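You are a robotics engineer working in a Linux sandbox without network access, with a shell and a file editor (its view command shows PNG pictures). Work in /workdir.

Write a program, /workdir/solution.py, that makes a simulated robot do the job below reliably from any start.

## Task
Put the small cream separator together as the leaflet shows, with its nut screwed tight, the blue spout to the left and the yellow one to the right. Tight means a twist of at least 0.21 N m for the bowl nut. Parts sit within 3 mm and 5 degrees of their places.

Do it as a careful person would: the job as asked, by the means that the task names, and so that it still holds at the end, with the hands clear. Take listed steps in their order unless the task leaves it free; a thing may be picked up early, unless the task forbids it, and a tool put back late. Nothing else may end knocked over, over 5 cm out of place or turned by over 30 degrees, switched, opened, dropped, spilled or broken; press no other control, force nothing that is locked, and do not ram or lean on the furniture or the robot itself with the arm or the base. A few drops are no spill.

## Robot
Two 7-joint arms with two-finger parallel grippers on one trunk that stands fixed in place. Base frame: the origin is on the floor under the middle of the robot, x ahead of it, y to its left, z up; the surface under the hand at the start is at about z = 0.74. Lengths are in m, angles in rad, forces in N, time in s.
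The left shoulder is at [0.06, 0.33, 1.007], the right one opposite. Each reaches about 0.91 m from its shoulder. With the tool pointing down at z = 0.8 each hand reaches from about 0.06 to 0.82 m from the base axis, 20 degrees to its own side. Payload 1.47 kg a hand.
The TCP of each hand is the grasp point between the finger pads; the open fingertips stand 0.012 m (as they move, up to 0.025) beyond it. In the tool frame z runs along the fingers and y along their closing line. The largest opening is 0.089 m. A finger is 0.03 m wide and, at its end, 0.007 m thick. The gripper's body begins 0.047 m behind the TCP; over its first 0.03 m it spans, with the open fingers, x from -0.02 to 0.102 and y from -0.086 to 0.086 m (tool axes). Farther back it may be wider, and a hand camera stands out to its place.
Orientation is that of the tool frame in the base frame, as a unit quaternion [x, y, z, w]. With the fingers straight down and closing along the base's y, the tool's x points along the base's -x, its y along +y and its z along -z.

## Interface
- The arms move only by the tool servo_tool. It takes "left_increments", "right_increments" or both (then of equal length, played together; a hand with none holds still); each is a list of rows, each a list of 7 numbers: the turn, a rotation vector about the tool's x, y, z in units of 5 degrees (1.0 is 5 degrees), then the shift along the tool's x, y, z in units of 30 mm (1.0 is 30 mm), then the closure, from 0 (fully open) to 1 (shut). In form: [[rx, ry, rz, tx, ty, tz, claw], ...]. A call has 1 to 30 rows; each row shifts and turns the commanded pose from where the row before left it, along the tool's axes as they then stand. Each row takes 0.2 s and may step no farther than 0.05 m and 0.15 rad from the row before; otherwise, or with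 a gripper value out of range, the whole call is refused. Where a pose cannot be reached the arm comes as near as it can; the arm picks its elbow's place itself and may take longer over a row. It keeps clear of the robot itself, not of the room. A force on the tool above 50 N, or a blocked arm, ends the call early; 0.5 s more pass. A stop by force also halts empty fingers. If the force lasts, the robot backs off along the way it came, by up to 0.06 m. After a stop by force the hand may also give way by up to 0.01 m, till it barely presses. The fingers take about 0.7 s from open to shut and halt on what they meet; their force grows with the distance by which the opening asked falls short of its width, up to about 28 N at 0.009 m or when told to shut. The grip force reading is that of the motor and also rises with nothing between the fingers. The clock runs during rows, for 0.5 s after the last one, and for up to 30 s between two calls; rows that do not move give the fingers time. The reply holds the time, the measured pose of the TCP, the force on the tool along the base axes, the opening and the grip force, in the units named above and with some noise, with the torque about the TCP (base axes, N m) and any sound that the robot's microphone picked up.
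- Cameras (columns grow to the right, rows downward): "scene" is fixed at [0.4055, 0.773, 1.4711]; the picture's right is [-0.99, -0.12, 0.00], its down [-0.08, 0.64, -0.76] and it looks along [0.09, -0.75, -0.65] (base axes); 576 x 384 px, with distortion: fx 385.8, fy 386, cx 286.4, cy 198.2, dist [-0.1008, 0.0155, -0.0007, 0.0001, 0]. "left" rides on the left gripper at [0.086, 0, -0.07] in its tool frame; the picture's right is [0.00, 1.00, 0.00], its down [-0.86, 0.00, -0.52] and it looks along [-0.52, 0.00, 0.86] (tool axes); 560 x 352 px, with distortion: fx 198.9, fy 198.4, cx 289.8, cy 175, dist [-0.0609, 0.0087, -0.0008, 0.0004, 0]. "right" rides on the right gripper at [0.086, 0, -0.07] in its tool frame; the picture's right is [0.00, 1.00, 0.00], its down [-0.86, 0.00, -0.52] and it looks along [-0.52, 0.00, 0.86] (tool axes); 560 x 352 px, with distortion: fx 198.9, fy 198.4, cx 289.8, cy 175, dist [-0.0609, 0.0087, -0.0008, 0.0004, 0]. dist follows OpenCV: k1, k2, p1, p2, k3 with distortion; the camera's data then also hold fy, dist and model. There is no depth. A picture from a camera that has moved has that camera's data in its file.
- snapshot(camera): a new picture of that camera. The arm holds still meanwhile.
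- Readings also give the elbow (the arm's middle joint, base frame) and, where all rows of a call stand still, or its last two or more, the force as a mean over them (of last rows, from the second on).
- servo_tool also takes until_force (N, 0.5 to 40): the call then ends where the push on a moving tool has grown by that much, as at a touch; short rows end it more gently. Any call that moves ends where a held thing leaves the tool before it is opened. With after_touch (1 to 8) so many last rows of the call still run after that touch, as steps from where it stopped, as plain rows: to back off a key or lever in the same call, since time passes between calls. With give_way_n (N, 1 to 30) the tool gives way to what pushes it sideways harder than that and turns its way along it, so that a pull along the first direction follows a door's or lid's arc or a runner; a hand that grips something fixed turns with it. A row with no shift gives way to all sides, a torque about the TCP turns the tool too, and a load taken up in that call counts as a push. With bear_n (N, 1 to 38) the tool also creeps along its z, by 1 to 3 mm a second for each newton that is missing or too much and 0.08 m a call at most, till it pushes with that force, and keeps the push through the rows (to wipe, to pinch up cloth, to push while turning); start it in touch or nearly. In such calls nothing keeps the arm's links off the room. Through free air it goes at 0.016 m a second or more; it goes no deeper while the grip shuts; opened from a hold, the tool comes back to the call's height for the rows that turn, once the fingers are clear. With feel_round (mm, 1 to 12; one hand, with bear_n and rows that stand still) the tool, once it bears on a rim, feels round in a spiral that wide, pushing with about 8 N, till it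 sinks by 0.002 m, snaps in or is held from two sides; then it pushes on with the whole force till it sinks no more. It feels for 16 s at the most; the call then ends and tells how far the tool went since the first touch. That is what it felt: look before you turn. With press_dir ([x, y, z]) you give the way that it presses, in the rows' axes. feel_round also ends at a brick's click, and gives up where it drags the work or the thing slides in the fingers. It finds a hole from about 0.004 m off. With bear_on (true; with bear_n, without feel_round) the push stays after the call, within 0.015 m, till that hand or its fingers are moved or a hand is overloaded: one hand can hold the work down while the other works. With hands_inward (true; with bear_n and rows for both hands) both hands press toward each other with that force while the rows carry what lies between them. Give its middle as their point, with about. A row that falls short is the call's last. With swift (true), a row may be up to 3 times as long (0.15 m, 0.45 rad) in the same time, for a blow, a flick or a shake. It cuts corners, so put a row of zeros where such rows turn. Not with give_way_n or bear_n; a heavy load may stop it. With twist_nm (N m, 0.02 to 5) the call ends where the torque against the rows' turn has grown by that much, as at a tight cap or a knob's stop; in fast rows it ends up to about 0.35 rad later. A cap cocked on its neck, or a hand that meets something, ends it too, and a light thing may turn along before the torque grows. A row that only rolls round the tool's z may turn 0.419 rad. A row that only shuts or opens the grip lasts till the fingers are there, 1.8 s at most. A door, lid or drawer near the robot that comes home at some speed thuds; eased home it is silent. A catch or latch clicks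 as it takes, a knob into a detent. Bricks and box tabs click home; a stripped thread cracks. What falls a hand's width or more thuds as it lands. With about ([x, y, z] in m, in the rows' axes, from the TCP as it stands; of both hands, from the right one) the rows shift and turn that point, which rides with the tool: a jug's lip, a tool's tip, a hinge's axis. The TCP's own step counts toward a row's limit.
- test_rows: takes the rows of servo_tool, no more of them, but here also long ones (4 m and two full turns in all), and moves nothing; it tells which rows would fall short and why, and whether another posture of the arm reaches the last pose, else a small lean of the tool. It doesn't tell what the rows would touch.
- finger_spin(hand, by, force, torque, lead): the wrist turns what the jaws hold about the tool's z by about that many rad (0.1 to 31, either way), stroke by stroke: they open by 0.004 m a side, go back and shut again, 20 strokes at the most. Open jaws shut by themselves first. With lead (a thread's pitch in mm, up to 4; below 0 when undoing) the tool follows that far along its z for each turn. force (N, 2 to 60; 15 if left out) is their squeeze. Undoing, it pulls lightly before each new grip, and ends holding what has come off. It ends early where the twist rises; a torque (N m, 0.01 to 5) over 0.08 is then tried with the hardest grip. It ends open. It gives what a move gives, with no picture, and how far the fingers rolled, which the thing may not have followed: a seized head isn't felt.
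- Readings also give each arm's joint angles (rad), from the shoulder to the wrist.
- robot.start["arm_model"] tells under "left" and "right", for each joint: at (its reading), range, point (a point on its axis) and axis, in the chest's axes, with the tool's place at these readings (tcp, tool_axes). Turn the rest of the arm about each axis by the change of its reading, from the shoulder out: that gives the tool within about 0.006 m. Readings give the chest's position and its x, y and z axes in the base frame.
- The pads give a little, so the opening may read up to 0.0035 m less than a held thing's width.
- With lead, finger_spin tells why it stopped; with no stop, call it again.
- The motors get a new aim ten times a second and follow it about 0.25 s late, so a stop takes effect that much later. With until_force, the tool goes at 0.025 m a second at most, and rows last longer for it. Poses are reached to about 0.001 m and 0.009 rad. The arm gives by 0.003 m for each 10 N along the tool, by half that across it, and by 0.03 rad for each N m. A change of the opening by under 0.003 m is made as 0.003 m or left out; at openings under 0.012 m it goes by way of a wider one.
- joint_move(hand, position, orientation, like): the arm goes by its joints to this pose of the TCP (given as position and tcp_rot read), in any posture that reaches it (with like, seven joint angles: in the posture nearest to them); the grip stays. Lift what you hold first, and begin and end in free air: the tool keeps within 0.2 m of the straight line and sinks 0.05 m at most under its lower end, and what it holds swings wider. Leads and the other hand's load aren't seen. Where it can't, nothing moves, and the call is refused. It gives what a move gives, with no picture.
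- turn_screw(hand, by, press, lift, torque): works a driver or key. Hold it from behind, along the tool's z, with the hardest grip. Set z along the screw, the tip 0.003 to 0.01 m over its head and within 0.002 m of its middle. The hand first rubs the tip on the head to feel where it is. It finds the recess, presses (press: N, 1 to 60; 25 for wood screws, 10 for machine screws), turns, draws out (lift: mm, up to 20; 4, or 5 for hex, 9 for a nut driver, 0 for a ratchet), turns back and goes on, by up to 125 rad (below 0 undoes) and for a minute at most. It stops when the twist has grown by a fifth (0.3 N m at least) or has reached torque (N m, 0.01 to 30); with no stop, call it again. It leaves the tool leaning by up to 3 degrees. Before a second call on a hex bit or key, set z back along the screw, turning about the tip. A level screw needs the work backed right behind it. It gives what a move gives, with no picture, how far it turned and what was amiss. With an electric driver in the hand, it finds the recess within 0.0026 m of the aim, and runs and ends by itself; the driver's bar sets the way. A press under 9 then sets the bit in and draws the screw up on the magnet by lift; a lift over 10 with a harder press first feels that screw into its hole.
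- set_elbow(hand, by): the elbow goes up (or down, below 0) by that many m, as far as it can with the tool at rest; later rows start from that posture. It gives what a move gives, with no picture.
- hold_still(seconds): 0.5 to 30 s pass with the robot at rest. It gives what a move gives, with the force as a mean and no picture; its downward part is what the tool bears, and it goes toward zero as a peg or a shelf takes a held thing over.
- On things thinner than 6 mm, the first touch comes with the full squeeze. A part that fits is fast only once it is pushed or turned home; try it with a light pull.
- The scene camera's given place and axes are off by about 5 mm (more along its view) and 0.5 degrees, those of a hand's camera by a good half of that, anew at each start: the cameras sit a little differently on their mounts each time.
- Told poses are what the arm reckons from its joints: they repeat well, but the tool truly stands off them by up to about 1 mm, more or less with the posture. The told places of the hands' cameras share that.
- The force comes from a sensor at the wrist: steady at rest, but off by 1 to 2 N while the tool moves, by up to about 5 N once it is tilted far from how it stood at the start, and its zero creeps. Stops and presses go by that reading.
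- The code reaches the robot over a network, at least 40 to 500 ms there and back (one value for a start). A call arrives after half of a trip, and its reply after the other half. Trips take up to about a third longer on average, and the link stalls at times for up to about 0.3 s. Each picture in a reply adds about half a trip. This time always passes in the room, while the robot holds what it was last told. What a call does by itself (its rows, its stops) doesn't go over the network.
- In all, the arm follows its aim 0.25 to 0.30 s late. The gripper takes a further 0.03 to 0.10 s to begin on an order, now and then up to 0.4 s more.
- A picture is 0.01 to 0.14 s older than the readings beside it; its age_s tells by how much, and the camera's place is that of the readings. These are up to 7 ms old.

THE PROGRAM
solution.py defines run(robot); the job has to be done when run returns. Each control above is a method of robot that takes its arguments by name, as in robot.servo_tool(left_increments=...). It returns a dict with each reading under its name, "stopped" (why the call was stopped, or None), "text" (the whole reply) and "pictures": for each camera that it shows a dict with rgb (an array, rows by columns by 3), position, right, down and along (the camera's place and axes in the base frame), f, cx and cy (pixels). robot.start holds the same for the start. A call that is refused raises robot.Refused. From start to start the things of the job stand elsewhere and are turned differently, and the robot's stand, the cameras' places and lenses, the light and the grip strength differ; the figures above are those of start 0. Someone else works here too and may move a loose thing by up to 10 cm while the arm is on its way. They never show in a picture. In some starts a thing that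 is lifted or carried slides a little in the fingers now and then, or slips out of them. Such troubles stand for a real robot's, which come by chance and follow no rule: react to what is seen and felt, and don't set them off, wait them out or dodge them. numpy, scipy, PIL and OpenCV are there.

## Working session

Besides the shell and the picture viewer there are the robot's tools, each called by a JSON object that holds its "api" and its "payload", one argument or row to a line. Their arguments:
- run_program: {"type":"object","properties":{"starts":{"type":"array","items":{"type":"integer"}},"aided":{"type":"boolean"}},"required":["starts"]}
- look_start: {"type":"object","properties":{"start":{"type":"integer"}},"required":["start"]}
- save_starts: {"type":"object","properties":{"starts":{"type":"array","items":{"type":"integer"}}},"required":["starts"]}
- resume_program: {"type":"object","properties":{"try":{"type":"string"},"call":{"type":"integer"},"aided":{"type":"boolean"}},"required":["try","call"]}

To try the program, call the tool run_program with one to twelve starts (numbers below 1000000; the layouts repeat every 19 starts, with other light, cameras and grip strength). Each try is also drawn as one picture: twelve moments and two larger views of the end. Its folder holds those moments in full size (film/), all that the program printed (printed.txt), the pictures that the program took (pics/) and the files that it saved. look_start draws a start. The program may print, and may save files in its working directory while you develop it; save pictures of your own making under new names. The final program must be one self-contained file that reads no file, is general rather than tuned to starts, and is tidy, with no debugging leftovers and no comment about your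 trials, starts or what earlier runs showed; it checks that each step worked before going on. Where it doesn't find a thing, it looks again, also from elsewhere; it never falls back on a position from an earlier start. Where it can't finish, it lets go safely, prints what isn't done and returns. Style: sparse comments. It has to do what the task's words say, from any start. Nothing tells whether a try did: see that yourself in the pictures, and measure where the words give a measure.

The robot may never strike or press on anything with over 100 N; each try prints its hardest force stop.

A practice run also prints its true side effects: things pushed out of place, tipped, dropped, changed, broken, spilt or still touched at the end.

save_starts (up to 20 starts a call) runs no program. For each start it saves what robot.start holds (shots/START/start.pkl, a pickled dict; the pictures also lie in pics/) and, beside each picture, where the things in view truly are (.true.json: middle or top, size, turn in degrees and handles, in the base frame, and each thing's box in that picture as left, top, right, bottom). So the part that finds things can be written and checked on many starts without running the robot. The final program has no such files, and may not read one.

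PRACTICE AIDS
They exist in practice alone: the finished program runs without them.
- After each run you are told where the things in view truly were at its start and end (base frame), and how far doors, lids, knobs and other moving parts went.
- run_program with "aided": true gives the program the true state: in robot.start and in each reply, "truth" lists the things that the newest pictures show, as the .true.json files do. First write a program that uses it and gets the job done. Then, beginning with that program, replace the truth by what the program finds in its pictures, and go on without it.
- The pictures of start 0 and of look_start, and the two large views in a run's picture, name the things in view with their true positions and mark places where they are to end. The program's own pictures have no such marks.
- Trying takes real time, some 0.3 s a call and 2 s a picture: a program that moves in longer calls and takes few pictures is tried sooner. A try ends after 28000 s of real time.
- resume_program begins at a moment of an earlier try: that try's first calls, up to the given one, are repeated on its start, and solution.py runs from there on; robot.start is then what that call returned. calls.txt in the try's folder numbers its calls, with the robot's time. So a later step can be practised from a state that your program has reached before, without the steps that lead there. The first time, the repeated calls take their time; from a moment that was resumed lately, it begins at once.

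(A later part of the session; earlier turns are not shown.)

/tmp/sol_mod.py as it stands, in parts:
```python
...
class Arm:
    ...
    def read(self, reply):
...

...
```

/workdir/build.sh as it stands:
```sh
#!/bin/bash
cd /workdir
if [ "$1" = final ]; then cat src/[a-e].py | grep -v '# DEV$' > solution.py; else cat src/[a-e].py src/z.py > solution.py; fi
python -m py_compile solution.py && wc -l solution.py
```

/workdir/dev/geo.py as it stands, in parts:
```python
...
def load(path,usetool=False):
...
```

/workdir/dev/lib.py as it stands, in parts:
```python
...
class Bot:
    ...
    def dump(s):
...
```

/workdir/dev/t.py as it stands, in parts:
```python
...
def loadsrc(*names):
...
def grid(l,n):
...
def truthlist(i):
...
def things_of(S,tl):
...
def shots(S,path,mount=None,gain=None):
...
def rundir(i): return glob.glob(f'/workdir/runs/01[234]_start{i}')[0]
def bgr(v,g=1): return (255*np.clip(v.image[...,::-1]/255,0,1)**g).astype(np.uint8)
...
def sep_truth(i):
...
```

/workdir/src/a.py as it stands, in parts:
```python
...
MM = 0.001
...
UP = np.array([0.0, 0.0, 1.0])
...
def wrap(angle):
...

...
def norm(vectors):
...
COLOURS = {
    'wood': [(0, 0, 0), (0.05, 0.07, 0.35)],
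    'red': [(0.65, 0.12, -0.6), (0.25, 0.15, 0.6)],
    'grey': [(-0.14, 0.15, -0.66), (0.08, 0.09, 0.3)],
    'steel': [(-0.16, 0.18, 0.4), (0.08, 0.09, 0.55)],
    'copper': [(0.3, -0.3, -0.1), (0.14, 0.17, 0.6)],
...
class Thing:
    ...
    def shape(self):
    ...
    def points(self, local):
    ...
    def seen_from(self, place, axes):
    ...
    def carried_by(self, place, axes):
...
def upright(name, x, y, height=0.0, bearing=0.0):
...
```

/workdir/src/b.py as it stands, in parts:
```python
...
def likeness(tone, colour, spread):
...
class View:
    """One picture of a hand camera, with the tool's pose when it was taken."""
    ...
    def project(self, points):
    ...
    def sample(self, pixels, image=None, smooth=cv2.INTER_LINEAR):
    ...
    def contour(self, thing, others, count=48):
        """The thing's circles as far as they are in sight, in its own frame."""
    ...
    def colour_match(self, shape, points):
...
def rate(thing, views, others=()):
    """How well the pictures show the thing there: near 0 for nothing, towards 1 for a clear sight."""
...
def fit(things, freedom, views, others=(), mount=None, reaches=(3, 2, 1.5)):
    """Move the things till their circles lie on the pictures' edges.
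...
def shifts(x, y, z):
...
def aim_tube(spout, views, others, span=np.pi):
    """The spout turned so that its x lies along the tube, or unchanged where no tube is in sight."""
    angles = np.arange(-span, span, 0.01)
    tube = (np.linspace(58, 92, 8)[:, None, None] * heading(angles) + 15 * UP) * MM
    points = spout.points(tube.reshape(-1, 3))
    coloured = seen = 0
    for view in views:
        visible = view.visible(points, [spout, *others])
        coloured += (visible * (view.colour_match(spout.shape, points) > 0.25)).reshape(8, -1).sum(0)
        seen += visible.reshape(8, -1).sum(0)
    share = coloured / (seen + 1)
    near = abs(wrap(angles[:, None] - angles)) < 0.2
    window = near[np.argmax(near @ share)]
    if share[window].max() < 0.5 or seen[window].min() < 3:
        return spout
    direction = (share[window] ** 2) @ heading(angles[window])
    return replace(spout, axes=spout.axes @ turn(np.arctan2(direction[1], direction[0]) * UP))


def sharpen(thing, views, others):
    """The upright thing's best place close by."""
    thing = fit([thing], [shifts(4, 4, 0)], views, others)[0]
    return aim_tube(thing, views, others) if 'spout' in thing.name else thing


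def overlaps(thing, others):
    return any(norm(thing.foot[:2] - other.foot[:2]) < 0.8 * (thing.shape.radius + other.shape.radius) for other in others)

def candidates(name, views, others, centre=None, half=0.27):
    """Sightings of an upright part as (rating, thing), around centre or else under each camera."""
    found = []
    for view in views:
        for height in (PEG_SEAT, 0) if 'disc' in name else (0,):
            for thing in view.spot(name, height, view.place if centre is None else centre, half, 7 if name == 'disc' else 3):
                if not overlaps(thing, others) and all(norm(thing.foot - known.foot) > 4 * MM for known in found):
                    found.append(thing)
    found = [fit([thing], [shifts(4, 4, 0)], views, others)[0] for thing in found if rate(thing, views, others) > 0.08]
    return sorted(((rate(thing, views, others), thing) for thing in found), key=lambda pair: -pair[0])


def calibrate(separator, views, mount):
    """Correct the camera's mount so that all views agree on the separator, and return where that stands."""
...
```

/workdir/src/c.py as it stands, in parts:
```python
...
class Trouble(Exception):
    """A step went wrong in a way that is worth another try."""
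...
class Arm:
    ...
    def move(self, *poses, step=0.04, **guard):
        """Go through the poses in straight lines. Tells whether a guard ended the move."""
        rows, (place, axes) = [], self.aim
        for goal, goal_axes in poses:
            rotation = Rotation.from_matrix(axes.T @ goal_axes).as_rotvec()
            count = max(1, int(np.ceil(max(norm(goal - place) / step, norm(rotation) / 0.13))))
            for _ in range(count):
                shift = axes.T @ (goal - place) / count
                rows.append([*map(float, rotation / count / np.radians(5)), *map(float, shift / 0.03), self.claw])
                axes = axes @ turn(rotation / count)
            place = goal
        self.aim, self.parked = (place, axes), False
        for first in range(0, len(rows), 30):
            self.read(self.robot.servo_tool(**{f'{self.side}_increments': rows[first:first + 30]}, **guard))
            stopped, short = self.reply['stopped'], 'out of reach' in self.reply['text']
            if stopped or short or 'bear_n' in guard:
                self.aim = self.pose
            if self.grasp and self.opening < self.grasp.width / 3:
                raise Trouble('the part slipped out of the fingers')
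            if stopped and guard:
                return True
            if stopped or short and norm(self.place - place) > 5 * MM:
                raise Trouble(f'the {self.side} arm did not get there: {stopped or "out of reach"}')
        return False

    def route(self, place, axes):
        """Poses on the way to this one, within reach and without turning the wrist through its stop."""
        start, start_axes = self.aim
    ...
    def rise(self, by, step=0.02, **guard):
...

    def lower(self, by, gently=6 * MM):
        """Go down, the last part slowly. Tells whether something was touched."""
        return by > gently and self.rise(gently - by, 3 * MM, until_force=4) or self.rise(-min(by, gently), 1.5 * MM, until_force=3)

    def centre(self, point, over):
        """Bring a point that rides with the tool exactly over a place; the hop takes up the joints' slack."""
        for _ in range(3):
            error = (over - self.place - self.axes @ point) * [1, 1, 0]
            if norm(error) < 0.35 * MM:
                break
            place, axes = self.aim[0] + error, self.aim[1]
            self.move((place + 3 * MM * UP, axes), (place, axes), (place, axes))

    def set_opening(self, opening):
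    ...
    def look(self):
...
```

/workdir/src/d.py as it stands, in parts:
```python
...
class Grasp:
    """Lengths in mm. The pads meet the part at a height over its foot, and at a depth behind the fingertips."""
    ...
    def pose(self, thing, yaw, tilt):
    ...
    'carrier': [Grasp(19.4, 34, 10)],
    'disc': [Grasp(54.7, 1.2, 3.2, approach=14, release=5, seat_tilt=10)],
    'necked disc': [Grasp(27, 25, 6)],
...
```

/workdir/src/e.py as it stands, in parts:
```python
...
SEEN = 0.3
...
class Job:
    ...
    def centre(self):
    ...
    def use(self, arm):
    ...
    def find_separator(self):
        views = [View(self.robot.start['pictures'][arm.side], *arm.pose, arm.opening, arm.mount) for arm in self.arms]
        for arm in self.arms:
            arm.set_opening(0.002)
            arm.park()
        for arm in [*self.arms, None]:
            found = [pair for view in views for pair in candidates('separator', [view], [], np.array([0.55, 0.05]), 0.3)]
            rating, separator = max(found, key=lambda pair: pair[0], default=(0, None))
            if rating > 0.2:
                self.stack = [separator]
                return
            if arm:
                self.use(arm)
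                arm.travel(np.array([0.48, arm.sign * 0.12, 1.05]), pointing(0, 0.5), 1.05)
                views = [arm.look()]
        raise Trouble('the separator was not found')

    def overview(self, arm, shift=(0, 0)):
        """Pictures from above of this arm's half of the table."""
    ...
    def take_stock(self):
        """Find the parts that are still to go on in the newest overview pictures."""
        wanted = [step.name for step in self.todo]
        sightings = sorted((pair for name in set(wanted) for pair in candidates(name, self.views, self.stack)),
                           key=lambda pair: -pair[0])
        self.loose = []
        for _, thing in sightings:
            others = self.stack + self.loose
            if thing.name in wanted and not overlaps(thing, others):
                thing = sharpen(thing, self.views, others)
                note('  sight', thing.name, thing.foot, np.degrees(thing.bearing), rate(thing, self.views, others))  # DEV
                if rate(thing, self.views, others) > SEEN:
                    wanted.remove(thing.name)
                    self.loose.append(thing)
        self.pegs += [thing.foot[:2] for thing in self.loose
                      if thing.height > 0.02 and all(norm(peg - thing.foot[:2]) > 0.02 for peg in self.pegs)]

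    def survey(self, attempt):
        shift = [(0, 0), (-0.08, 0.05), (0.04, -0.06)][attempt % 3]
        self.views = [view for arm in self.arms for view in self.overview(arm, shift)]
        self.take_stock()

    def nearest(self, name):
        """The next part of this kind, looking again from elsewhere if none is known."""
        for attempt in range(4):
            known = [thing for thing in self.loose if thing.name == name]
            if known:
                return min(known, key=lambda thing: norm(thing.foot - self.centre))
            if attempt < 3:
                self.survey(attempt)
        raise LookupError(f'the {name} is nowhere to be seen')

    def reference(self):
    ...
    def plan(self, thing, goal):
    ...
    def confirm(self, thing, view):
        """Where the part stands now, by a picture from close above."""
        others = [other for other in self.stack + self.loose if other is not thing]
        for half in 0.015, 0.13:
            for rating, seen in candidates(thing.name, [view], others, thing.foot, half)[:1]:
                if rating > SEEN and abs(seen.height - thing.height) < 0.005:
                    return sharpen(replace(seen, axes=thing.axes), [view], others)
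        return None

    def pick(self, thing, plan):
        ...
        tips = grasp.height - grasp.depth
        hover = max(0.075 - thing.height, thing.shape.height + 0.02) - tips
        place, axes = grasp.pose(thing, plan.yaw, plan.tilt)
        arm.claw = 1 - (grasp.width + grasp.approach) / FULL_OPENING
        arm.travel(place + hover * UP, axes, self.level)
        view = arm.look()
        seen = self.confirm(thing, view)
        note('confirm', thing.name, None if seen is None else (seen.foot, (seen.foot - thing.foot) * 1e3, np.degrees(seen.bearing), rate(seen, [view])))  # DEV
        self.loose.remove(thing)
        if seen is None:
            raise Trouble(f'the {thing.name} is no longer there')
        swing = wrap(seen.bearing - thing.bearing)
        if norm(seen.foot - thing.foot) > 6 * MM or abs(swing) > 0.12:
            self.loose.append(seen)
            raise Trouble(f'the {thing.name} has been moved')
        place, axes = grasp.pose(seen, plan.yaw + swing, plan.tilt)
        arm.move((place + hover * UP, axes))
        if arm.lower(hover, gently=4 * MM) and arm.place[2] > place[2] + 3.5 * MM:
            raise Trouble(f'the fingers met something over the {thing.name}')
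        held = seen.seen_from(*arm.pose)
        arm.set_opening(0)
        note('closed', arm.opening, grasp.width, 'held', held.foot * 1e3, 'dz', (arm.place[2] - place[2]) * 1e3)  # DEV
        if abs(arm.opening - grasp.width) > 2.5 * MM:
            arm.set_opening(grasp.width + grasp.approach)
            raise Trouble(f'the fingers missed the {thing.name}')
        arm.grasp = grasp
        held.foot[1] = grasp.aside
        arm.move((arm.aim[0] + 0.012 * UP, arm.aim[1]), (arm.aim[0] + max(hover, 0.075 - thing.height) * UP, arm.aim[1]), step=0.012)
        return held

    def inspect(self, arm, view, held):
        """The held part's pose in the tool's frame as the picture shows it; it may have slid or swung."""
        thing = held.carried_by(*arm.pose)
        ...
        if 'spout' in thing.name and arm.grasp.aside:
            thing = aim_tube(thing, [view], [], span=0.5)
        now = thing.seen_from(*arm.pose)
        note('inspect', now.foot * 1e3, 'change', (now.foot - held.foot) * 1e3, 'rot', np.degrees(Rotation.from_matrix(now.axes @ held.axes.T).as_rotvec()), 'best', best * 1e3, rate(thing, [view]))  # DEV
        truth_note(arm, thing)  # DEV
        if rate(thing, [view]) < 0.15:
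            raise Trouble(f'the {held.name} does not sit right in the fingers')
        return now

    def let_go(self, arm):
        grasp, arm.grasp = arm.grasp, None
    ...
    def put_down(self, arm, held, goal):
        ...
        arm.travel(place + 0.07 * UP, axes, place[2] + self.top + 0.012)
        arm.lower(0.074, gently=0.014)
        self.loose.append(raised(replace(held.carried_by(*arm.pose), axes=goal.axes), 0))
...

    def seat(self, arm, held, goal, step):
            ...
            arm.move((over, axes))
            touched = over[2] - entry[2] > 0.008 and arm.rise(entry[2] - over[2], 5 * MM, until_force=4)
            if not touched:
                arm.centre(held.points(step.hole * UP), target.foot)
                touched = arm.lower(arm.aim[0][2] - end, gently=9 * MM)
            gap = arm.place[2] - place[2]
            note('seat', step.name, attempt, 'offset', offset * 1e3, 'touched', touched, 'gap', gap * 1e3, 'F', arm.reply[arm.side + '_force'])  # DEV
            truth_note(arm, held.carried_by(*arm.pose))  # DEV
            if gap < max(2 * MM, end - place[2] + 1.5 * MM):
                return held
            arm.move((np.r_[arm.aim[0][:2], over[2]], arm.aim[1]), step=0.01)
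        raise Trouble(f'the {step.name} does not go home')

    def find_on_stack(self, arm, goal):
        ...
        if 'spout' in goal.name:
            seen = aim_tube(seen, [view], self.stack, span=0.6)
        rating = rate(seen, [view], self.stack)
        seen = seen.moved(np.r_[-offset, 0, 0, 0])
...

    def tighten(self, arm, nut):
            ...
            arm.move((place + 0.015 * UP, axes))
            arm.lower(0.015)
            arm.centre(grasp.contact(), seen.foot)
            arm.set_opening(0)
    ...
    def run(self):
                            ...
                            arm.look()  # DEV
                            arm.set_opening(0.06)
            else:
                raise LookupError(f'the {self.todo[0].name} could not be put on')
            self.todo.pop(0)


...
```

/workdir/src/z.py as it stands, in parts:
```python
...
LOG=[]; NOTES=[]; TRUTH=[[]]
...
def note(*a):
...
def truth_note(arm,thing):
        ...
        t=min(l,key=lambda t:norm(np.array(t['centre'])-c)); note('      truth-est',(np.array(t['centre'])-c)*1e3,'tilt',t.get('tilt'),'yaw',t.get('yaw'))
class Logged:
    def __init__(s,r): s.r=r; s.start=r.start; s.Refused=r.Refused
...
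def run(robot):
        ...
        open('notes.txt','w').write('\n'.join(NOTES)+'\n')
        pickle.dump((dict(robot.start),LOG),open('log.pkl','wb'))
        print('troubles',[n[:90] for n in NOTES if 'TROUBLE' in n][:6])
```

```bash
cd /workdir && python - <<'E'
import pickle
st,L=pickle.load(open('runs/015_start0/log.pkl','rb'))
print(L[121][2]['text']); print(L[122][2]['text']); print({k:(v if k not in('pictures','text','truth') else '...') for k,v in L[122][2].items()})
print([t for t in L[119][2]['truth'] if 'disc' in t['name']][:2])
E
ls runs/015_start0 runs/015_start0/film; grep -n "disc" dev/m*.py | head -20
```

```text
clock: 255.8
left_position: [0.5131, 0.2913, 0.7937]
left_tcp_rot: [1.0, 0.0, -0.001, -0.001]
left_force: [0.1, -0.2, 0.0]
left_ft_torque: [0.03, 0.0, 0.0]
left_grip_width: 0.0688
left_gripper_force: 0.1
left_joint angles: [-2.0, -0.499, 2.077, 2.258, 0.665, 0.744, -0.391]
left_elbow: [0.1689, 0.201, 1.2521]
right_position: [0.329, -0.459, 1.0806]
right_tcp_rot: [1.0, -0.002, 0.001, 0.003]
right_force: [-0.4, 0.0, 0.0]
right_ft_torque: [0.0, -0.06, 0.0]
right_grip_width: 0.0011
right_gripper_force: 0.1
right_joint angles: [-1.009, -0.681, 0.384, 2.255, 0.236, 1.527, -0.71]
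right_elbow: [-0.0011, -0.1959, 1.265]
left joints allow a turn about the tool's z of: [2.967, -3.665]
chest position: [0.0001, 0.0002, 1.007]
chest axes: [[1.0, 0.0, 0.0], [0.0, 1.0, 0.0], [0.0, 0.0, 1.0]]
clock: 257.2
left_position: [0.513, 0.2915, 0.7902]
left_tcp_rot: [1.0, 0.0, -0.001, 0.0]
left_force: [0.0, -0.2, 0.0]
left_ft_torque: [0.04, -0.02, 0.0]
left_grip_width: 0.0688
left_gripper_force: 0.0
left_joint angles: [-2.009, -0.508, 2.089, 2.258, 0.677, 0.738, -0.398]
left_elbow: [0.1709, 0.2, 1.2501]
right_position: [0.329, -0.459, 1.0806]
right_tcp_rot: [1.0, -0.002, 0.001, 0.003]
right_force: [-0.2, 0.0, 0.1]
right_ft_torque: [-0.01, -0.05, 0.0]
right_grip_width: 0.0011
right_gripper_force: 0.0
right_joint angles: [-1.009, -0.681, 0.384, 2.255, 0.236, 1.527, -0.71]
right_elbow: [-0.0011, -0.1959, 1.265]
left joints allow a turn about the tool's z of: [2.967, -3.665]
chest position: [0.0001, 0.0002, 1.007]
chest axes: [[1.0, 0.0, 0.0], [0.0, 1.0, 0.0], [0.0, 0.0, 1.0]]
{'stopped': None, 'text': '...', 'clock': 257.2, 'left_position': [0.513, 0.2915, 0.7902], 'left_tcp_rot': [1.0, 0.0, -0.001, 0.0], 'left_force': [0.0, -0.2, 0.0], 'left_ft_torque': [0.04, -0.02, 0.0], 'left_grip_width': 0.0688, 'left_gripper_force': 0.0, 'left_joint angles': [-2.009, -0.508, 2.089, 2.258, 0.677, 0.738, -0.398], 'left_elbow': [0.1709, 0.2, 1.2501], 'right_position': [0.329, -0.459, 1.0806], 'right_tcp_rot': [1.0, -0.002, 0.001, 0.003], 'right_force': [-0.2, 0.0, 0.1], 'right_ft_torque': [-0.01, -0.05, 0.0], 'right_grip_width': 0.0011, 'right_gripper_force': 0.0, 'right_joint angles': [-1.009, -0.681, 0.384, 2.255, 0.236, 1.527, -0.71], 'right_elbow': [-0.0011, -0.1959, 1.265], "left joints allow a turn about the tool's z of": [2.967, -3.665], 'chest position': [0.0001, 0.0002, 1.007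], 'chest axes': [[1.0, 0.0, 0.0], [0.0, 1.0, 0.0], [0.0, 0.0, 1.0]], 'truth': '...', 'pictures': '...'}
[{'name': 'disc carrier', 'centre': [0.531, 0.05, 0.855], 'size': [0.055, 0.055, 0.046], 'yaw': -19.0, 'tilt': 0, 'foot_top_z': [0.832, 0.878]}, {'name': 'cone disc', 'centre': [0.522, 0.377, 0.776], 'size': [0.055, 0.055, 0.016], 'yaw': -97.0, 'tilt': 0, 'foot_top_z': [0.767, 0.784]}]
runs/015_start0:
calls.txt
film
film.png
log.pkl
notes.txt
pics
printed.txt
solution.py

runs/015_start0/film:
00_0s.png
01_24s.png
02_45s.png
03_67s.png
04_83s.png
05_122s.png
06_153s.png
07_184s.png
08_219s.png
09_259s.png
10_335s.png
11_381s.png
dev/m2.py:8:        objs.update(disc=[.606,.367,[[.0275,.768,1,1,lambda c:c>-0.3]]],nut=[.434,.273,[[.0148,.753,1,0]]],hood=[.36,.295,[[.019,.802,1,0],[.006,.802,1,0]]],float=[.387,.105,[[.021,.743,1,1]]],carrier=[.384,-.011,[[.009,.786,1,0]]])
```

```bash
cd /workdir && cat > dev/drift.py <<'E'
import sys,pickle,glob,numpy as np
from scipy.spatial.transform import Rotation as R
np.set_printoptions(precision=1,suppress=True,linewidth=200)
d=glob.glob('/workdir/runs/'+sys.argv[1])[0]; st,L=pickle.load(open(d+'/log.pkl','rb')); h=sys.argv[2]
p=np.array(st[h+'_position']);A=R.from_quat(st[h+'_tcp_rot']).as_matrix()
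for i,(n,k,r) in enumerate(L,1):
    if n=='snapshot': continue
    rows=k.get(h+'_increments')
    if n=='servo_tool' and not rows: continue
    p0=p.copy()
    for row in rows or []:
        p=p+A@np.array(row[3:6])*.03; A=A@R.from_rotvec(np.array(row[:3])*np.radians(5)).as_matrix()
    m=np.array(r[h+'_position']);M=R.from_quat(r[h+'_tcp_rot']).as_matrix()
    if int(sys.argv[3])<=i<=int(sys.argv[4]): print(i,n[:4],'UF' if 'until_force' in k else '  ',len(rows or []),'mv',(p-p0)*1e3,'err',(m-p)*1e3,'rot',R.from_matrix(M@A.T).as_rotvec()*1e3,'STOP' if r['stopped'] else '')
    if r['stopped']: p,A=m,M
E
python dev/drift.py 015_start0 left 1 126
```

```text
1 serv    1 mv [0. 0. 0.] err [-0.1  0.1  0.2] rot [0. 0. 0.] 
2 serv    27 mv [-30.6 307.1 -25.7] err [-0.2 -0.  -1. ] rot [-2. -0. -0.] 
5 serv    7 mv [169.7 -43.7 -80. ] err [-0.4 -0.1  0.1] rot [ 5.3  1.  -4.9] 
6 hold    0 mv [0. 0. 0.] err [-0.2  0.1  0.4] rot [ 4.9 -0.9 -2.9] 
8 serv    9 mv [   0. -260.    0.] err [-0.2 -0.9  0.4] rot [-1.  -0.9 -4.4] 
9 hold    0 mv [0. 0. 0.] err [-0.1 -0.7  0.3] rot [-1.5 -0.9 -2.4] 
11 serv    17 mv [  27.7 -129.9  -44. ] err [-0.3  0.1  0.4] rot [-0.2 -2.8  1.2] 
12 hold    0 mv [0. 0. 0.] err [-0.3  0.   0.4] rot [-0.2 -2.8 -1.6] 
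14 serv    12 mv [-17.5  16.8   0. ] err [-0.9 -0.1 -0. ] rot [-1.7 -4.1 -2.2] 
15 hold    0 mv [0. 0. 0.] err [-0.8 -0.1 -0.1] rot [-1.7 -4.1 -0.2] 
17 serv    13 mv [13.3 22.1  0. ] err [-0.3 -0.8  0.3] rot [ 3.3 -2.3  1.1] 
18 hold    0 mv [0. 0. 0.] err [-0.3 -0.8  0.3] rot [ 3.3 -2.3  1.1] 
20 serv    12 mv [23.  -7.7  0. ] err [-0.1 -0.5  0.3] rot [ 0.6 -1.9 -1.2] 
21 hold    0 mv [0. 0. 0.] err [-0.2 -0.5  0.2] rot [ 0.6 -1.9  0.7] 
23 serv    3 mv [ 0.  0. 94.] err [-0.6 -0.7  0.9] rot [-1.3 -2.5  0.7] 
24 serv    22 mv [-216.3  402.4   30. ] err [-0.8 -0.6  0.1] rot [-2. -2. -2.] 
26 hold    0 mv [0. 0. 0.] err [-0.6 -0.8  0. ] rot [-2. -0. -4.] 
29 hold    0 mv [0. 0. 0.] err [-0.5 -0.7 -0.3] rot [-2. -0. -4.] 
32 hold    0 mv [0. 0. 0.] err [-0.5 -0.5 -0.3] rot [-2. -0. -4.] 
35 hold    0 mv [0. 0. 0.] err [-0.5 -0.6 -0.3] rot [-2. -0. -4.] 
38 hold    0 mv [0. 0. 0.] err [-0.5 -0.6 -0.3] rot [-2. -0. -4.] 
41 hold    0 mv [0. 0. 0.] err [-0.5 -0.6 -0.3] rot [-2. -0. -4.] 
45 serv    18 mv [  53.9 -470.2 -239.8] err [-0.2 -0.9 -0.9] rot [ 0. -0. -1.] 
46 hold    0 mv [0. 0. 0.] err [-0.4 -0.1 -0.8] rot [ 0.  -0.   3.5] 
48 serv    1 mv [-0.  -0.6  0. ] err [-0.2 -0.5 -0.8] rot [ 0.  -0.   3.5] 
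49 serv UF 16 mv [  0.   0. -47.] err [-0.2 -0.8 -0.6] rot [0.8 1.8 3.5] 
50 serv UF 3 mv [ 0.  0. -4.] err [ 0.  -0.8  0.2] rot [0.8 1.8 3.5] 
51 serv    1 mv [0. 0. 0.] err [ 0.2 -0.7 -0.8] rot [ 0.  -0.   3.5] 
52 serv    8 mv [ 0.  0. 75.] err [-0.5 -0.2 -0.6] rot [ 0.  -0.   3.5] 
53 serv    3 mv [  0.    0.  103.2] err [-0.6 -0.7 -0.4] rot [2.7 1.  3.5] 
54 serv    6 mv [146.7  60.3   0. ] err [ 0.1 -0.3 -0.4] rot [-0.8 -1.8 -0. ] 
55 hold    0 mv [0. 0. 0.] err [-0.3 -0.5 -0.3] rot [-0.8 -1.8 -0. ] 
57 serv    1 mv [-0.3 -0.4 -0.2] err [-0.8 -1.  -0.7] rot [4.1 1.3 0. ] 
58 serv    3 mv [0.8 0.8 0. ] err [-0.7 -0.6 -0.3] rot [4.1 1.3 0. ] 
59 serv UF 27 mv [  0.   0. -80.] err [-0.3 -1.  10.2] rot [4.1 1.3 0. ] STOP
60 serv    7 mv [ 0.   0.  69.8] err [0.8 0.2 0.8] rot [-0.8 -1.8  0. ] 
61 hold    0 mv [0. 0. 0.] err [ 0.5  0.4 -0.2] rot [0. 0. 0.] 
63 serv    1 mv [-0.8  0.3 -0.2] err [ 0.1  0.1 -0.1] rot [-6.  -0.1 -0. ] 
64 serv UF 27 mv [  0.   0. -80.] err [ 0.7 -0.4 -0.8] rot [-1.6  0.   1.8] 
65 serv UF 7 mv [ 0.  0. -9.] err [ 0.8 -0.4  2.5] rot [-4.2 -1.  -0. ] STOP
66 serv    1 mv [0. 0. 0.] err [ 1.2 -0.7 -0.1] rot [-1.8  0.8 -0. ] 
67 serv    5 mv [ 0.   0.  70.5] err [ 1.  -0.7  0. ] rot [0. 0. 0.] 
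68 hold    0 mv [0. 0. 0.] err [ 0.9 -1.  -0.1] rot [-1.8  0.8 -0. ] 
70 serv    1 mv [0. 0. 5.] err [ 1.  -0.8  0.4] rot [-1.8  0.8 -0. ] 
71 serv    10 mv [ -28.4  158.7 -119. ] err [ 0.8 -1.8 -0.2] rot [0.2 2.  2.3] 
72 hold    0 mv [0. 0. 0.] err [ 0.9 -1.7 -0.2] rot [2.2 1.8 2.3] 
74 serv    1 mv [0.2 0.4 0. ] err [ 0.6 -1.1 -0. ] rot [2.2 1.8 2.3] 
75 serv UF 16 mv [  0.    0.  -45.5] err [ 1.  -1.5  0.8] rot [2.3 3.8 2.3] 
76 serv UF 3 mv [ 0.  0. -4.] err [ 0.6 -1.4  1.2] rot [2.2 1.8 2.3] 
77 serv    1 mv [0. 0. 0.] err [ 0.7 -1.4  1.3] rot [2.2 1.8 2.3] 
78 serv    6 mv [ 0.   0.  49.5] err [ 0.3 -0.7  1. ] rot [0.2 2.  2.3] 
79 serv    3 mv [  0.    0.  102.2] err [ 0.5 -0.4  0.8] rot [2.2 1.8 2.3] 
80 serv    6 mv [  28.3 -158.1    0. ] err [ 0.4 -1.6  0.3] rot [-1.8  2.2  0. ] 
81 hold    0 mv [0. 0. 0.] err [ 0.4 -1.2  0.5] rot [-0. -0.  0.] 
83 serv    1 mv [ 1.1 -1.2  1.7] err [ 1.  -1.   1.6] rot [ 3.1 -1.8  0.1] 
84 serv UF 10 mv [  0.   0. -48.] err [ 0.4 -0.7  1.1] rot [ 3.1 -1.8  0.1] 
85 serv    3 mv [-0.4  0.7  0. ] err [ 0.9 -1.2  1.2] rot [ 3.1 -1.8  0.1] 
86 serv    3 mv [-0.4  0.4  0. ] err [ 0.6 -1.1  1.2] rot [ 3.1 -1.8  0.1] 
87 serv UF 8 mv [  0.    0.  -22.9] err [ 0.9 -1.2  0.6] rot [ 3.1 -1.8  0.1] 
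88 serv UF 7 mv [ 0.  0. -9.] err [ 0.7 -1.   0.1] rot [ 3.1 -1.8  0.1] 
89 serv    1 mv [0. 0. 0.] err [ 0.8 -0.9  0.2] rot [ 3.1 -1.8  0.1] 
90 serv    7 mv [ 0.  0. 90.] err [ 0.4 -0.7  1.1] rot [ 3.1 -1.8  0.1] 
91 hold    0 mv [0. 0. 0.] err [ 0.4 -1.   0.9] rot [ 3.1 -1.8  0.1] 
93 serv    1 mv [0. 0. 5.] err [ 0.3 -0.8  1.2] rot [ 3.1 -1.8  0.1] 
94 serv    11 mv [  65.2  232.6 -119. ] err [ 1.1 -1.1  0.8] rot [ 4.  -0.3  0.3] 
95 hold    0 mv [0. 0. 0.] err [ 1.  -1.2  1. ] rot [ 3.8 -2.3  0.3] 
97 serv    1 mv [ 0.2 -0.   0. ] err [ 0.7 -1.1  1. ] rot [ 3.8 -2.3  0.3] 
98 serv UF 16 mv [  0.    0.  -45.5] err [ 0.7 -1.1  1.8] rot [ 4.  -0.3  0.3] 
99 serv UF 3 mv [ 0.  0. -4.] err [ 0.6 -1.4  2.6] rot [ 3.8 -2.3  0.3] 
100 serv    1 mv [0. 0. 0.] err [ 0.4 -1.4  2.5] rot [ 3.8 -2.3  0.3] 
101 serv    6 mv [ 0.   0.  49.5] err [ 0.2 -1.4  2.6] rot [ 3.8 -2.3  0.3] 
102 serv    3 mv [  0.    0.  103.6] err [ 0.4 -1.5  2.1] rot [ 4.  -0.3 -1.7] 
103 serv    8 mv [ -65.7 -232.7    0. ] err [ 0.1 -1.9  1.8] rot [-1.8  2.2  0. ] 
104 hold    0 mv [0. 0. 0.] err [ 0.2 -1.5  1.9] rot [-0.  0.  0.] 
106 serv    1 mv [ 0.7 -0.5  1.2] err [-0.6 -2.1  2.1] rot [ 1.6 -4.7 -1.9] 
107 serv UF 10 mv [  0.   0. -48.] err [ 0.1 -1.6  1.7] rot [ 1.7 -2.7  0.1] 
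108 serv    3 mv [-0.1  1.6  0. ] err [ 0.1 -0.7  1.6] rot [-0.3 -2.5  0.1] 
109 serv    3 mv [-0.1 -0.9  0. ] err [ 0.5 -1.5  2. ] rot [-0.3 -2.5  0.1] 
110 serv    3 mv [-0.4  0.8  0. ] err [ 0.7 -1.2  1.7] rot [ 1.7 -2.7  0.1] 
111 serv UF 8 mv [  0.    0.  -23.8] err [ 0.4 -1.2  1.4] rot [-0.3 -2.5  0.1] 
112 serv UF 7 mv [ 0.  0. -9.] err [ 0.3 -0.8  1.8] rot [-0.3 -2.5  0.1] 
113 serv    1 mv [0. 0. 0.] err [ 0.2 -0.8  1.9] rot [-0.3 -2.5  0.1] 
114 serv    7 mv [ 0.  0. 90.] err [ 0.6 -1.4  2. ] rot [-0.4 -4.5  0.1] 
115 hold    0 mv [0. 0. 0.] err [ 0.7 -1.2  1.5] rot [-0.3 -2.5  0.1] 
117 serv    1 mv [0. 0. 5.] err [ 0.9 -1.1  1.6] rot [-0.3 -2.5  0.1] 
118 serv    11 mv [ -18.9  241.2 -119. ] err [ 0.7 -0.2  1.8] rot [2. 2. 0.] 
119 hold    0 mv [0. 0. 0.] err [ 0.8 -0.3  1.8] rot [2. 2. 0.] 
121 serv    1 mv [0.2 0.3 0. ] err [ 0.6 -0.6  1.8] rot [2. 2. 0.] 
122 serv UF 16 mv [  0.    0.  -45.5] err [ 0.7 -1.   2.2] rot [2. 2. 0.] 
123 serv UF 3 mv [ 0.  0. -4.] err [ 0.6 -0.8  2.7] rot [-0.  2.  0.] 
124 serv    1 mv [0. 0. 0.] err [ 1.8 -2.6  7.7] rot [ 4. -2. -6.] 
125 serv    1 mv [0. 0. 0.] err [ 1.6 -4.4 11.1] rot [12. -4. -4.] 
126 serv    5 mv [  0.    0.  168.5] err [ 0.2 -0.6  1.9] rot [ 2. -6. -2.] 
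```

```bash
cd /workdir && cat >> dev/t.py <<'E'

def logviews(S,run,mounts=None):
    """views of a logged run, each with .call .hand .truth"""
    d=glob.glob('/workdir/runs/'+run)[0]; st,L=pickle.load(open(d+'/log.pkl','rb')); out=[]
    if mounts is None:
        mounts={}
        for l in open(d+'/notes.txt'):
            if ' calibrated ' in l:
                mounts[l.split()[2]]=np.array(l.split('[')[2].split(']')[0].split(),float)*1e-3
    last=st
    for i,(n,k,r) in enumerate(L,1):
        if n=='snapshot':
            h=k['camera']
            v=S.View(r['pictures'][h],np.array(last[h+'_position']),S.Rotation.from_quat(last[h+'_tcp_rot']).as_matrix(),last[h+'_grip_width'],mounts.get(h,np.zeros(6)))
            v.call=i; v.hand=h; v.truth=r.get('truth'); out.append(v)
        else: last=r
    return out
def draw(S,v,things,scale=3,box=None,g=0.8,others=()):
    im=cv2.resize(bgr(v,g),None,fx=scale,fy=scale,interpolation=cv2.INTER_CUBIC)
    for t in things:
        pts,_=v.contour(t,[o for o in [*things,*others] if o is not t])
        for p in v.project(t.points(pts)): cv2.circle(im,tuple(np.round((p+.5)*scale-.5).astype(int)),1,(255,0,255),-1)
    if box is not None:
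        c=v.project(box[0][None])[0]; w,h=box[1:]; x=int(np.clip(c[0]-w/2,0,560-w)); y=int(np.clip(c[1]-h/2,0,352-h))
        im=im[y*scale:(y+h)*scale,x*scale:(x+w)*scale]
    return np.ascontiguousarray(im)
E
python - <<'E'
import sys; sys.path.insert(0,'dev')
from t import *
S=loadsrc('a','b')
V=logviews(S,'015_start0'); print([(v.call,v.hand) for v in V])
vs=[v for v in V if 143<v.call<=158]
cv2.imwrite('v/a.png',grid([bgr(v,.8) for v in vs],2))
E
```

```text
[(7, 'left'), (10, 'left'), (13, 'left'), (16, 'left'), (19, 'left'), (22, 'left'), (27, 'right'), (30, 'right'), (33, 'right'), (36, 'right'), (39, 'right'), (42, 'right'), (47, 'left'), (56, 'left'), (62, 'left'), (69, 'left'), (73, 'left'), (82, 'left'), (92, 'left'), (96, 'left'), (105, 'left'), (116, 'left'), (120, 'left'), (129, 'left'), (138, 'left'), (147, 'left'), (150, 'left'), (155, 'right'), (158, 'right'), (163, 'left'), (172, 'left')]
```

View /workdir/v/a.png

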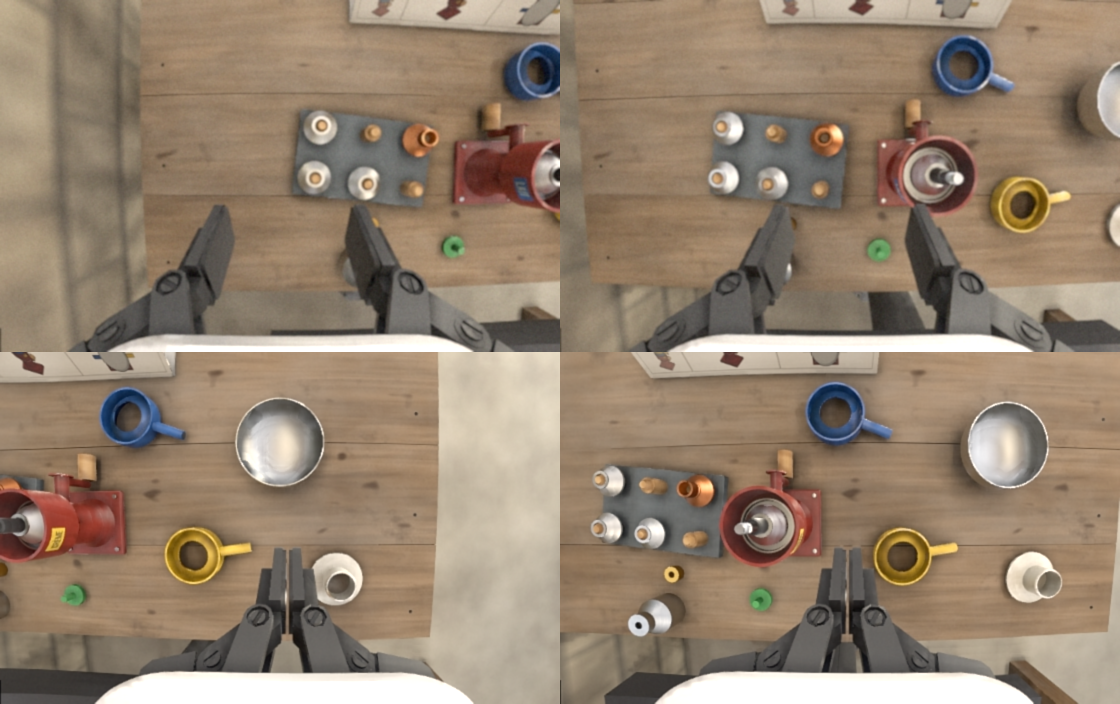

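```bash
cd /workdir && ls runs/013_start1 && python - <<'E'
import re
s=open('src/b.py').read()
s=s.replace("""        coloured += (visible * (view.colour_match(spout.shape, points) > 0.25)).reshape(8, -1).sum(0)
""","""        tone = view.sample(view.project(points), view.tone)
        painted = likeness(tone, spout.shape.colour, spout.shape.spread) > np.maximum(0.3, likeness(tone, *COLOURS['wood']))
        coloured += (visible * painted).reshape(8, -1).sum(0)
""")
open('src/b.py','w').write(s)
E
cat > dev/stocktest.py <<'E'
import sys; sys.path.insert(0,'/workdir/dev')
from t import *
S=loadsrc('a','b')
for i in map(int,sys.argv[1:]):
    d=rundir(i); V=shots(S,glob.glob(d+'/*.pkl')[0])
    sep=S.upright('separator',*sep_truth(i)[:2])
    for h in('left','right'):
        vs=[v for v in V if v.hand==h]; m=np.zeros(6); S.calibrate(sep,vs,m)
    print(i,[(v.tag,v.hand[0]) for v in V] if i==0 else '')
    ov=[v for v in V if v.tool[0][2]>0.99]
    T=things_of(S,truthlist(i))
    for t in T:
        if 'spout' in t.name:
            o=[x for x in T if x is not t]+[sep]
            a=S.sharpen(S.upright(t.name,*t.foot[:2]),ov,o)
            print('  ',t.name,round(np.degrees(S.wrap(a.bearing-t.bearing)),1),[round(np.degrees(S.wrap(S.aim_tube(S.upright(t.name,*a.foot[:2],0,3.),[v],o).bearing-t.bearing))) for v in ov])
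E
python dev/stocktest.py $(seq 0 18) 2>&1 | cut -c1-200
```

```text
calls.txt
film
film.png
pics
printed.txt
shots.pkl
solution.py
start.pkl
Traceback (most recent call last):
  File "/workdir/dev/stocktest.py", line 5, in <module>
    d=rundir(i); V=shots(S,glob.glob(d+'/*.pkl')[0])
                   ~~~~~^^^^^^^^^^^^^^^^^^^^^^^^^^^^
  File "/workdir/dev/t.py", line 30, in shots
    for t,h,r in pickle.load(open(path,'rb')):
        ^^^^^
ValueError: too many values to unpack (expected 3)
```

```bash
cd /workdir && sed -i "s#glob.glob(d+'/\*.pkl')\[0\]#d+'/shots.pkl'#" dev/stocktest.py && python dev/stocktest.py $(seq 0 18) 2>&1 | cut -c1-250
```

```text
0 [('survey', 'l'), ('survey', 'l'), ('survey', 'r'), ('survey', 'r')]
   blue spout -0.9 [-80, -2, 1, -2]
   yellow spout -0.3 [-106, -2, 0, -106]
1 
   blue spout 2.0 [0, 1, 4, 3]
   yellow spout 0.5 [-1, 56, 56, 1]
2 
   blue spout -1.6 [34, -5, 2, 0]
   yellow spout 0.6 [-135, 5, -1, -1]
3 
   blue spout -2.6 [-7, -4, 0, -1]
   yellow spout 0.0 [-39, 0, -39, 0]
4 
   blue spout 4.1 [11, 8, -1, 0]
   yellow spout -0.7 [84, 84, -2, 0]
5 
   blue spout 1.2 [-79, -1, 3, 2]
   yellow spout -2.6 [0, 56, -2, -4]
6 
   blue spout -0.4 [-130, 1, -1, -1]
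   yellow spout -0.7 [-33, -33, -33, 0]
7 
   blue spout -0.8 [-68, -3, 0, 0]
   yellow spout -0.9 [8, 92, -2, -2]
8 
   blue spout -1.6 [-5, -3, 0, 0]
   yellow spout 0.2 [-79, 0, -79, 0]
9 
   blue spout -1.8 [-6, -2, 0, 0]
   yellow spout -0.5 [136, 3, -4, 0]
10 
   blue spout 1.1 [-122, 4, -1, 0]
   yellow spout -0.5 [-3, -8, 1, 0]
11 
   blue spout -1.0 [180, 180, -3, 1]
   yellow spout 0.6 [169, 169, -1, 1]
12 
   blue spout 0.3 [0, -1, 0, 1]
   yellow spout -0.5 [-101, 0, -1, -1]
13 
   blue spout 1.7 [3, 1, 2, 1]
   yellow spout -0.6 [-16, -5, 2, 0]
14 
   blue spout 0.9 [93, 93, 2, 0]
   yellow spout 0.5 [141, 2, -118, -1]
15 
   blue spout 0.5 [150, 150, -1, 1]
   yellow spout -0.1 [-13, -13, -13, 0]
16 
   blue spout -1.2 [-83, -2, 0, -1]
   yellow spout 0.8 [2, -116, -116, 1]
17 
   blue spout -0.3 [-58, 0, 0, -1]
   yellow spout -0.5 [3, 1, 3, -1]
18 
   blue spout 0.2 [-113, 1, 0, 0]
   yellow spout 1.5 [170, 2, 3, 0]
```

```bash
cd /workdir && python - <<'E'
def sub(f,a,b,n=1):
    s=open(f).read(); assert s.count(a)>=1,(f,a); open(f,'w').write(s.replace(a,b) if n==0 else s.replace(a,b,n))
sub('src/b.py','''or unchanged where no tube is in sight."""''','''or None where no tube is in sight."""''')
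sub('src/b.py','''seen[window].min() < 3:
        return spout''','''seen[window].min() < 3:
        return None''')
sub('src/b.py','''def sharpen(thing, views, others):
    """The upright thing's best place close by."""
    thing = fit([thing], [shifts(4, 4, 0)], views, others)[0]
    return aim_tube(thing, views, others) if 'spout' in thing.name else thing


''','')
sub('src/b.py','half=0.27','half=0.33')
sub('src/c.py','''                raise Trouble(f'the {self.side} arm did not get there: {stopped or "out of reach"}')
        return False
''','''                raise Trouble(f'the {self.side} arm did not get there: {stopped or "out of reach"}')
        # The robot's own aim creeps away from the sum of the rows.
        self.aim = (self.aim[0] + self.place) / 2, Rotation.from_matrix([self.aim[1], self.axes]).mean().as_matrix()
        return False
''')
sub('src/c.py','''    def lower(self, by, gently=6 * MM):
        """Go down, the last part slowly. Tells whether something was touched."""
        return by > gently and self.rise(gently - by, 3 * MM, until_force=4) or self.rise(-min(by, gently), 1.5 * MM, until_force=3)
''','''    def lower(self, place, axes, gently=6 * MM):
        """Go down to the pose, the last part slowly. Tells whether something was touched."""
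        start = self.aim[0]
        way = norm(place - start)
        left = np.r_[np.arange(0, gently, 1.5 * MM), np.arange(gently, way, 3.5 * MM)]
        return self.move(*((place + (start - place) * rest / way, axes) for rest in left[left < way][::-1]), until_force=3.5)
''')
sub('src/c.py','''            if norm(error) < 0.35 * MM:
                break
            place, axes = self.aim[0] + error, self.aim[1]''','''            if norm(error) < 0.45 * MM:
                break
            place, axes = self.aim[0] + 0.8 * error, self.aim[1]''')
sub('src/d.py',"Grasp(54.7, 1.2, 3.2,","Grasp(54.7, 1.2, 4.4,")

sub('src/e.py','''        self.use(arm)
        views = []
        for side in 0.37, 0.11:''','''        self.use(arm)
        arm.claw, views = 0.98, []
        for side in 0.37, 0.11:''')
sub('src/e.py','''                thing = sharpen(thing, self.views, others)
                note('  sight', thing.name, thing.foot, np.degrees(thing.bearing), rate(thing, self.views, others))  # DEV
                if rate(thing, self.views, others) > SEEN:
''','''                thing = fit([thing], [shifts(4, 4, 0)], self.views, others)[0]
                if 'spout' in thing.name:
                    thing = aim_tube(thing, self.views, others)
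                if thing: note('  sight', thing.name, thing.foot, np.degrees(thing.bearing), rate(thing, self.views, others))  # DEV
                if thing and rate(thing, self.views, others) > SEEN:
''')
sub('src/e.py','''    def survey(self, attempt):
        shift = [(0, 0), (-0.08, 0.05), (0.04, -0.06)][attempt % 3]
        self.views = [view for arm in self.arms for view in self.overview(arm, shift)]
        self.take_stock()

    def nearest(self, name):
        """The next part of this kind, looking again from elsewhere if none is known."""
        for attempt in range(4):
            known = [thing for thing in self.loose if thing.name == name]
            if known:
                return min(known, key=lambda thing: norm(thing.foot - self.centre))
            if attempt < 3:
                self.survey(attempt)
        raise LookupError(f'the {name} is nowhere to be seen')
''','''    def survey(self, fresh=True):
        """Look over the table, from further places as long as parts are missing."""
        if fresh:
            self.views = []
        for shift in [(0, 0), (-0.08, 0.05), (0.04, -0.06)]:
            if shift != (0, 0) or fresh:
                self.views += [view for arm in sorted(self.arms, key=lambda arm: arm.parked) for view in self.overview(arm, shift)]
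            self.take_stock()
            if len(self.loose) == len(self.todo):
                break

    def nearest(self, name):
        known = [thing for thing in self.loose if thing.name == name]
        if not known:
            raise LookupError(f'the {name} is nowhere to be seen')
        return min(known, key=lambda thing: norm(thing.foot - self.centre))
''')
sub('src/e.py','''                    return sharpen(replace(seen, axes=thing.axes), [view], others)
''','''                    seen = replace(seen, axes=thing.axes)
                    if 'spout' not in thing.name:
                        return seen
                    return aim_tube(seen, [view], others) or (seen if norm(seen.foot - thing.foot) < 3 * MM else None)
''')
sub('src/e.py','''        self.loose.remove(thing)
        if seen is None:
            raise Trouble(f'the {thing.name} is no longer there')
        swing = wrap(seen.bearing - thing.bearing)
        if norm(seen.foot - thing.foot) > 6 * MM or abs(swing) > 0.12:
            self.loose.append(seen)
            raise Trouble(f'the {thing.name} has been moved')
        place, axes = grasp.pose(seen, plan.yaw + swing, plan.tilt)
        arm.move((place + hover * UP, axes))
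        if arm.lower(hover, gently=4 * MM) and arm.place[2] > place[2] + 3.5 * MM:
            raise Trouble(f'the fingers met something over the {thing.name}')
        held = seen.seen_from(*arm.pose)
        arm.set_opening(0)
        note('closed', arm.opening, grasp.width, 'held', held.foot * 1e3, 'dz', (arm.place[2] - place[2]) * 1e3)  # DEV
        if abs(arm.opening - grasp.width) > 2.5 * MM:
            arm.set_opening(grasp.width + grasp.approach)
            raise Trouble(f'the fingers missed the {thing.name}')
        arm.grasp = grasp
        held.foot[1] = grasp.aside
''','''        if seen: truth_note(arm, seen)  # DEV
        if seen is None or norm(seen.foot - thing.foot) > 6 * MM or abs(wrap(seen.bearing - thing.bearing)) > 0.12:
            raise Trouble(f'the {thing.name} has been moved')
        place, axes = grasp.pose(seen, plan.yaw + wrap(seen.bearing - thing.bearing), plan.tilt)
        arm.move((place + hover * UP, axes))
        if arm.lower(place - 0.5 * MM * UP, axes, gently=4 * MM) and arm.place[2] > place[2] + 3.5 * MM:
            raise Trouble(f'the fingers met something over the {thing.name}')
        note('down', (arm.place - place) * 1e3)  # DEV
        before = arm.place
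        arm.set_opening(0)
        held = seen.seen_from(np.r_[arm.place[:2], before[2]], arm.axes)
        note('closed', arm.opening, grasp.width, 'held', held.foot * 1e3, 'd', (arm.place - place) * 1e3, 'F', arm.reply[arm.side + '_force'])  # DEV
        if abs(arm.opening - grasp.width) > 2.5 * MM:
            arm.set_opening(grasp.width + grasp.approach)
            raise Trouble(f'the fingers missed the {thing.name}')
        self.loose.remove(thing)
        arm.grasp = grasp
        held.foot[1] = grasp.aside
        keep('held', held, arm)  # DEV
        keep('closedview', arm.look(), arm)  # DEV
''')
sub('src/e.py','''            thing = aim_tube(thing, [view], [], span=0.5)
''','''            thing = aim_tube(thing, [view], [], span=0.5) or thing
''')
sub('src/e.py','''            seen = aim_tube(seen, [view], self.stack, span=0.6)
''','''            seen = aim_tube(seen, [view], self.stack, span=0.6) or seen
''')
sub('src/e.py','''        return now

''','''        return held if norm(now.foot - held.foot) < 3 * MM and 'spout' not in held.name else now

''')
sub('src/e.py','''        if rate(thing, [view]) < 0.15:''','''        if rate(thing, [view]) < 0.1:''')
sub('src/e.py','''        arm.lower(0.074, gently=0.014)''','''        arm.lower(place - 4 * MM * UP, axes, gently=0.012)''')
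sub('src/e.py','''            touched = over[2] - entry[2] > 0.008 and arm.rise(entry[2] - over[2], 5 * MM, until_force=4)
            if not touched:
                arm.centre(held.points(step.hole * UP), target.foot)
                touched = arm.lower(arm.aim[0][2] - end, gently=9 * MM)
            gap = arm.place[2] - place[2]
            note('seat', step.name, attempt, 'offset', offset * 1e3, 'touched', touched, 'gap', gap * 1e3, 'F', arm.reply[arm.side + '_force'])  # DEV
            truth_note(arm, held.carried_by(*arm.pose))  # DEV
            if gap < max(2 * MM, end - place[2] + 1.5 * MM):
                return held
''','''            home = max(place[2] + 2 * MM, end + 1.5 * MM)
            touched = over[2] - entry[2] > 0.008 and arm.lower(entry, axes, gently=0)
            if not touched:
                arm.centre(held.points(step.hole * UP), target.foot)
                touched = arm.lower(np.r_[arm.aim[0][:2], end], axes, gently=9 * MM)
            note('seat', step.name, attempt, 'offset', offset * 1e3, 'touched', touched, 'gap', (arm.place - place) * 1e3, 'F', arm.reply[arm.side + '_force'])  # DEV
            truth_note(arm, held.carried_by(*arm.pose))  # DEV
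            if arm.place[2] > home and attempt:
                arm.move(arm.aim, bear_n=8, feel_round=3, press_dir=[*map(float, -arm.axes[2])])
                note('felt', 'gap', (arm.place - place) * 1e3, arm.reply['stopped'])  # DEV
            if arm.place[2] < home:
                return held
''')
sub('src/e.py','''            arm.lower(0.015)
''','''            arm.lower(place, axes)
''')
sub('src/e.py','''        self.take_stock()
        while self.todo:''','''        self.survey(fresh=False)
        while self.todo:''')
sub('src/e.py','''                            arm.set_opening(0.06)
''','''                            arm.set_opening(0.06)
                    self.survey()
''')
sub('src/z.py','class Logged:','''KEPT=[]
def keep(tag,x,arm):
    if isinstance(x,Thing): KEPT.append((len(LOG),tag,arm.side,(x.name,x.foot.copy(),x.axes.copy()),vars(arm.grasp) if arm.grasp else None))
class Logged:''')
sub('src/z.py',"        pickle.dump((dict","        pickle.dump(KEPT,open('kept.pkl','wb'))\n        pickle.dump((dict")
E
./build.sh
```

```text
1125 solution.py
```

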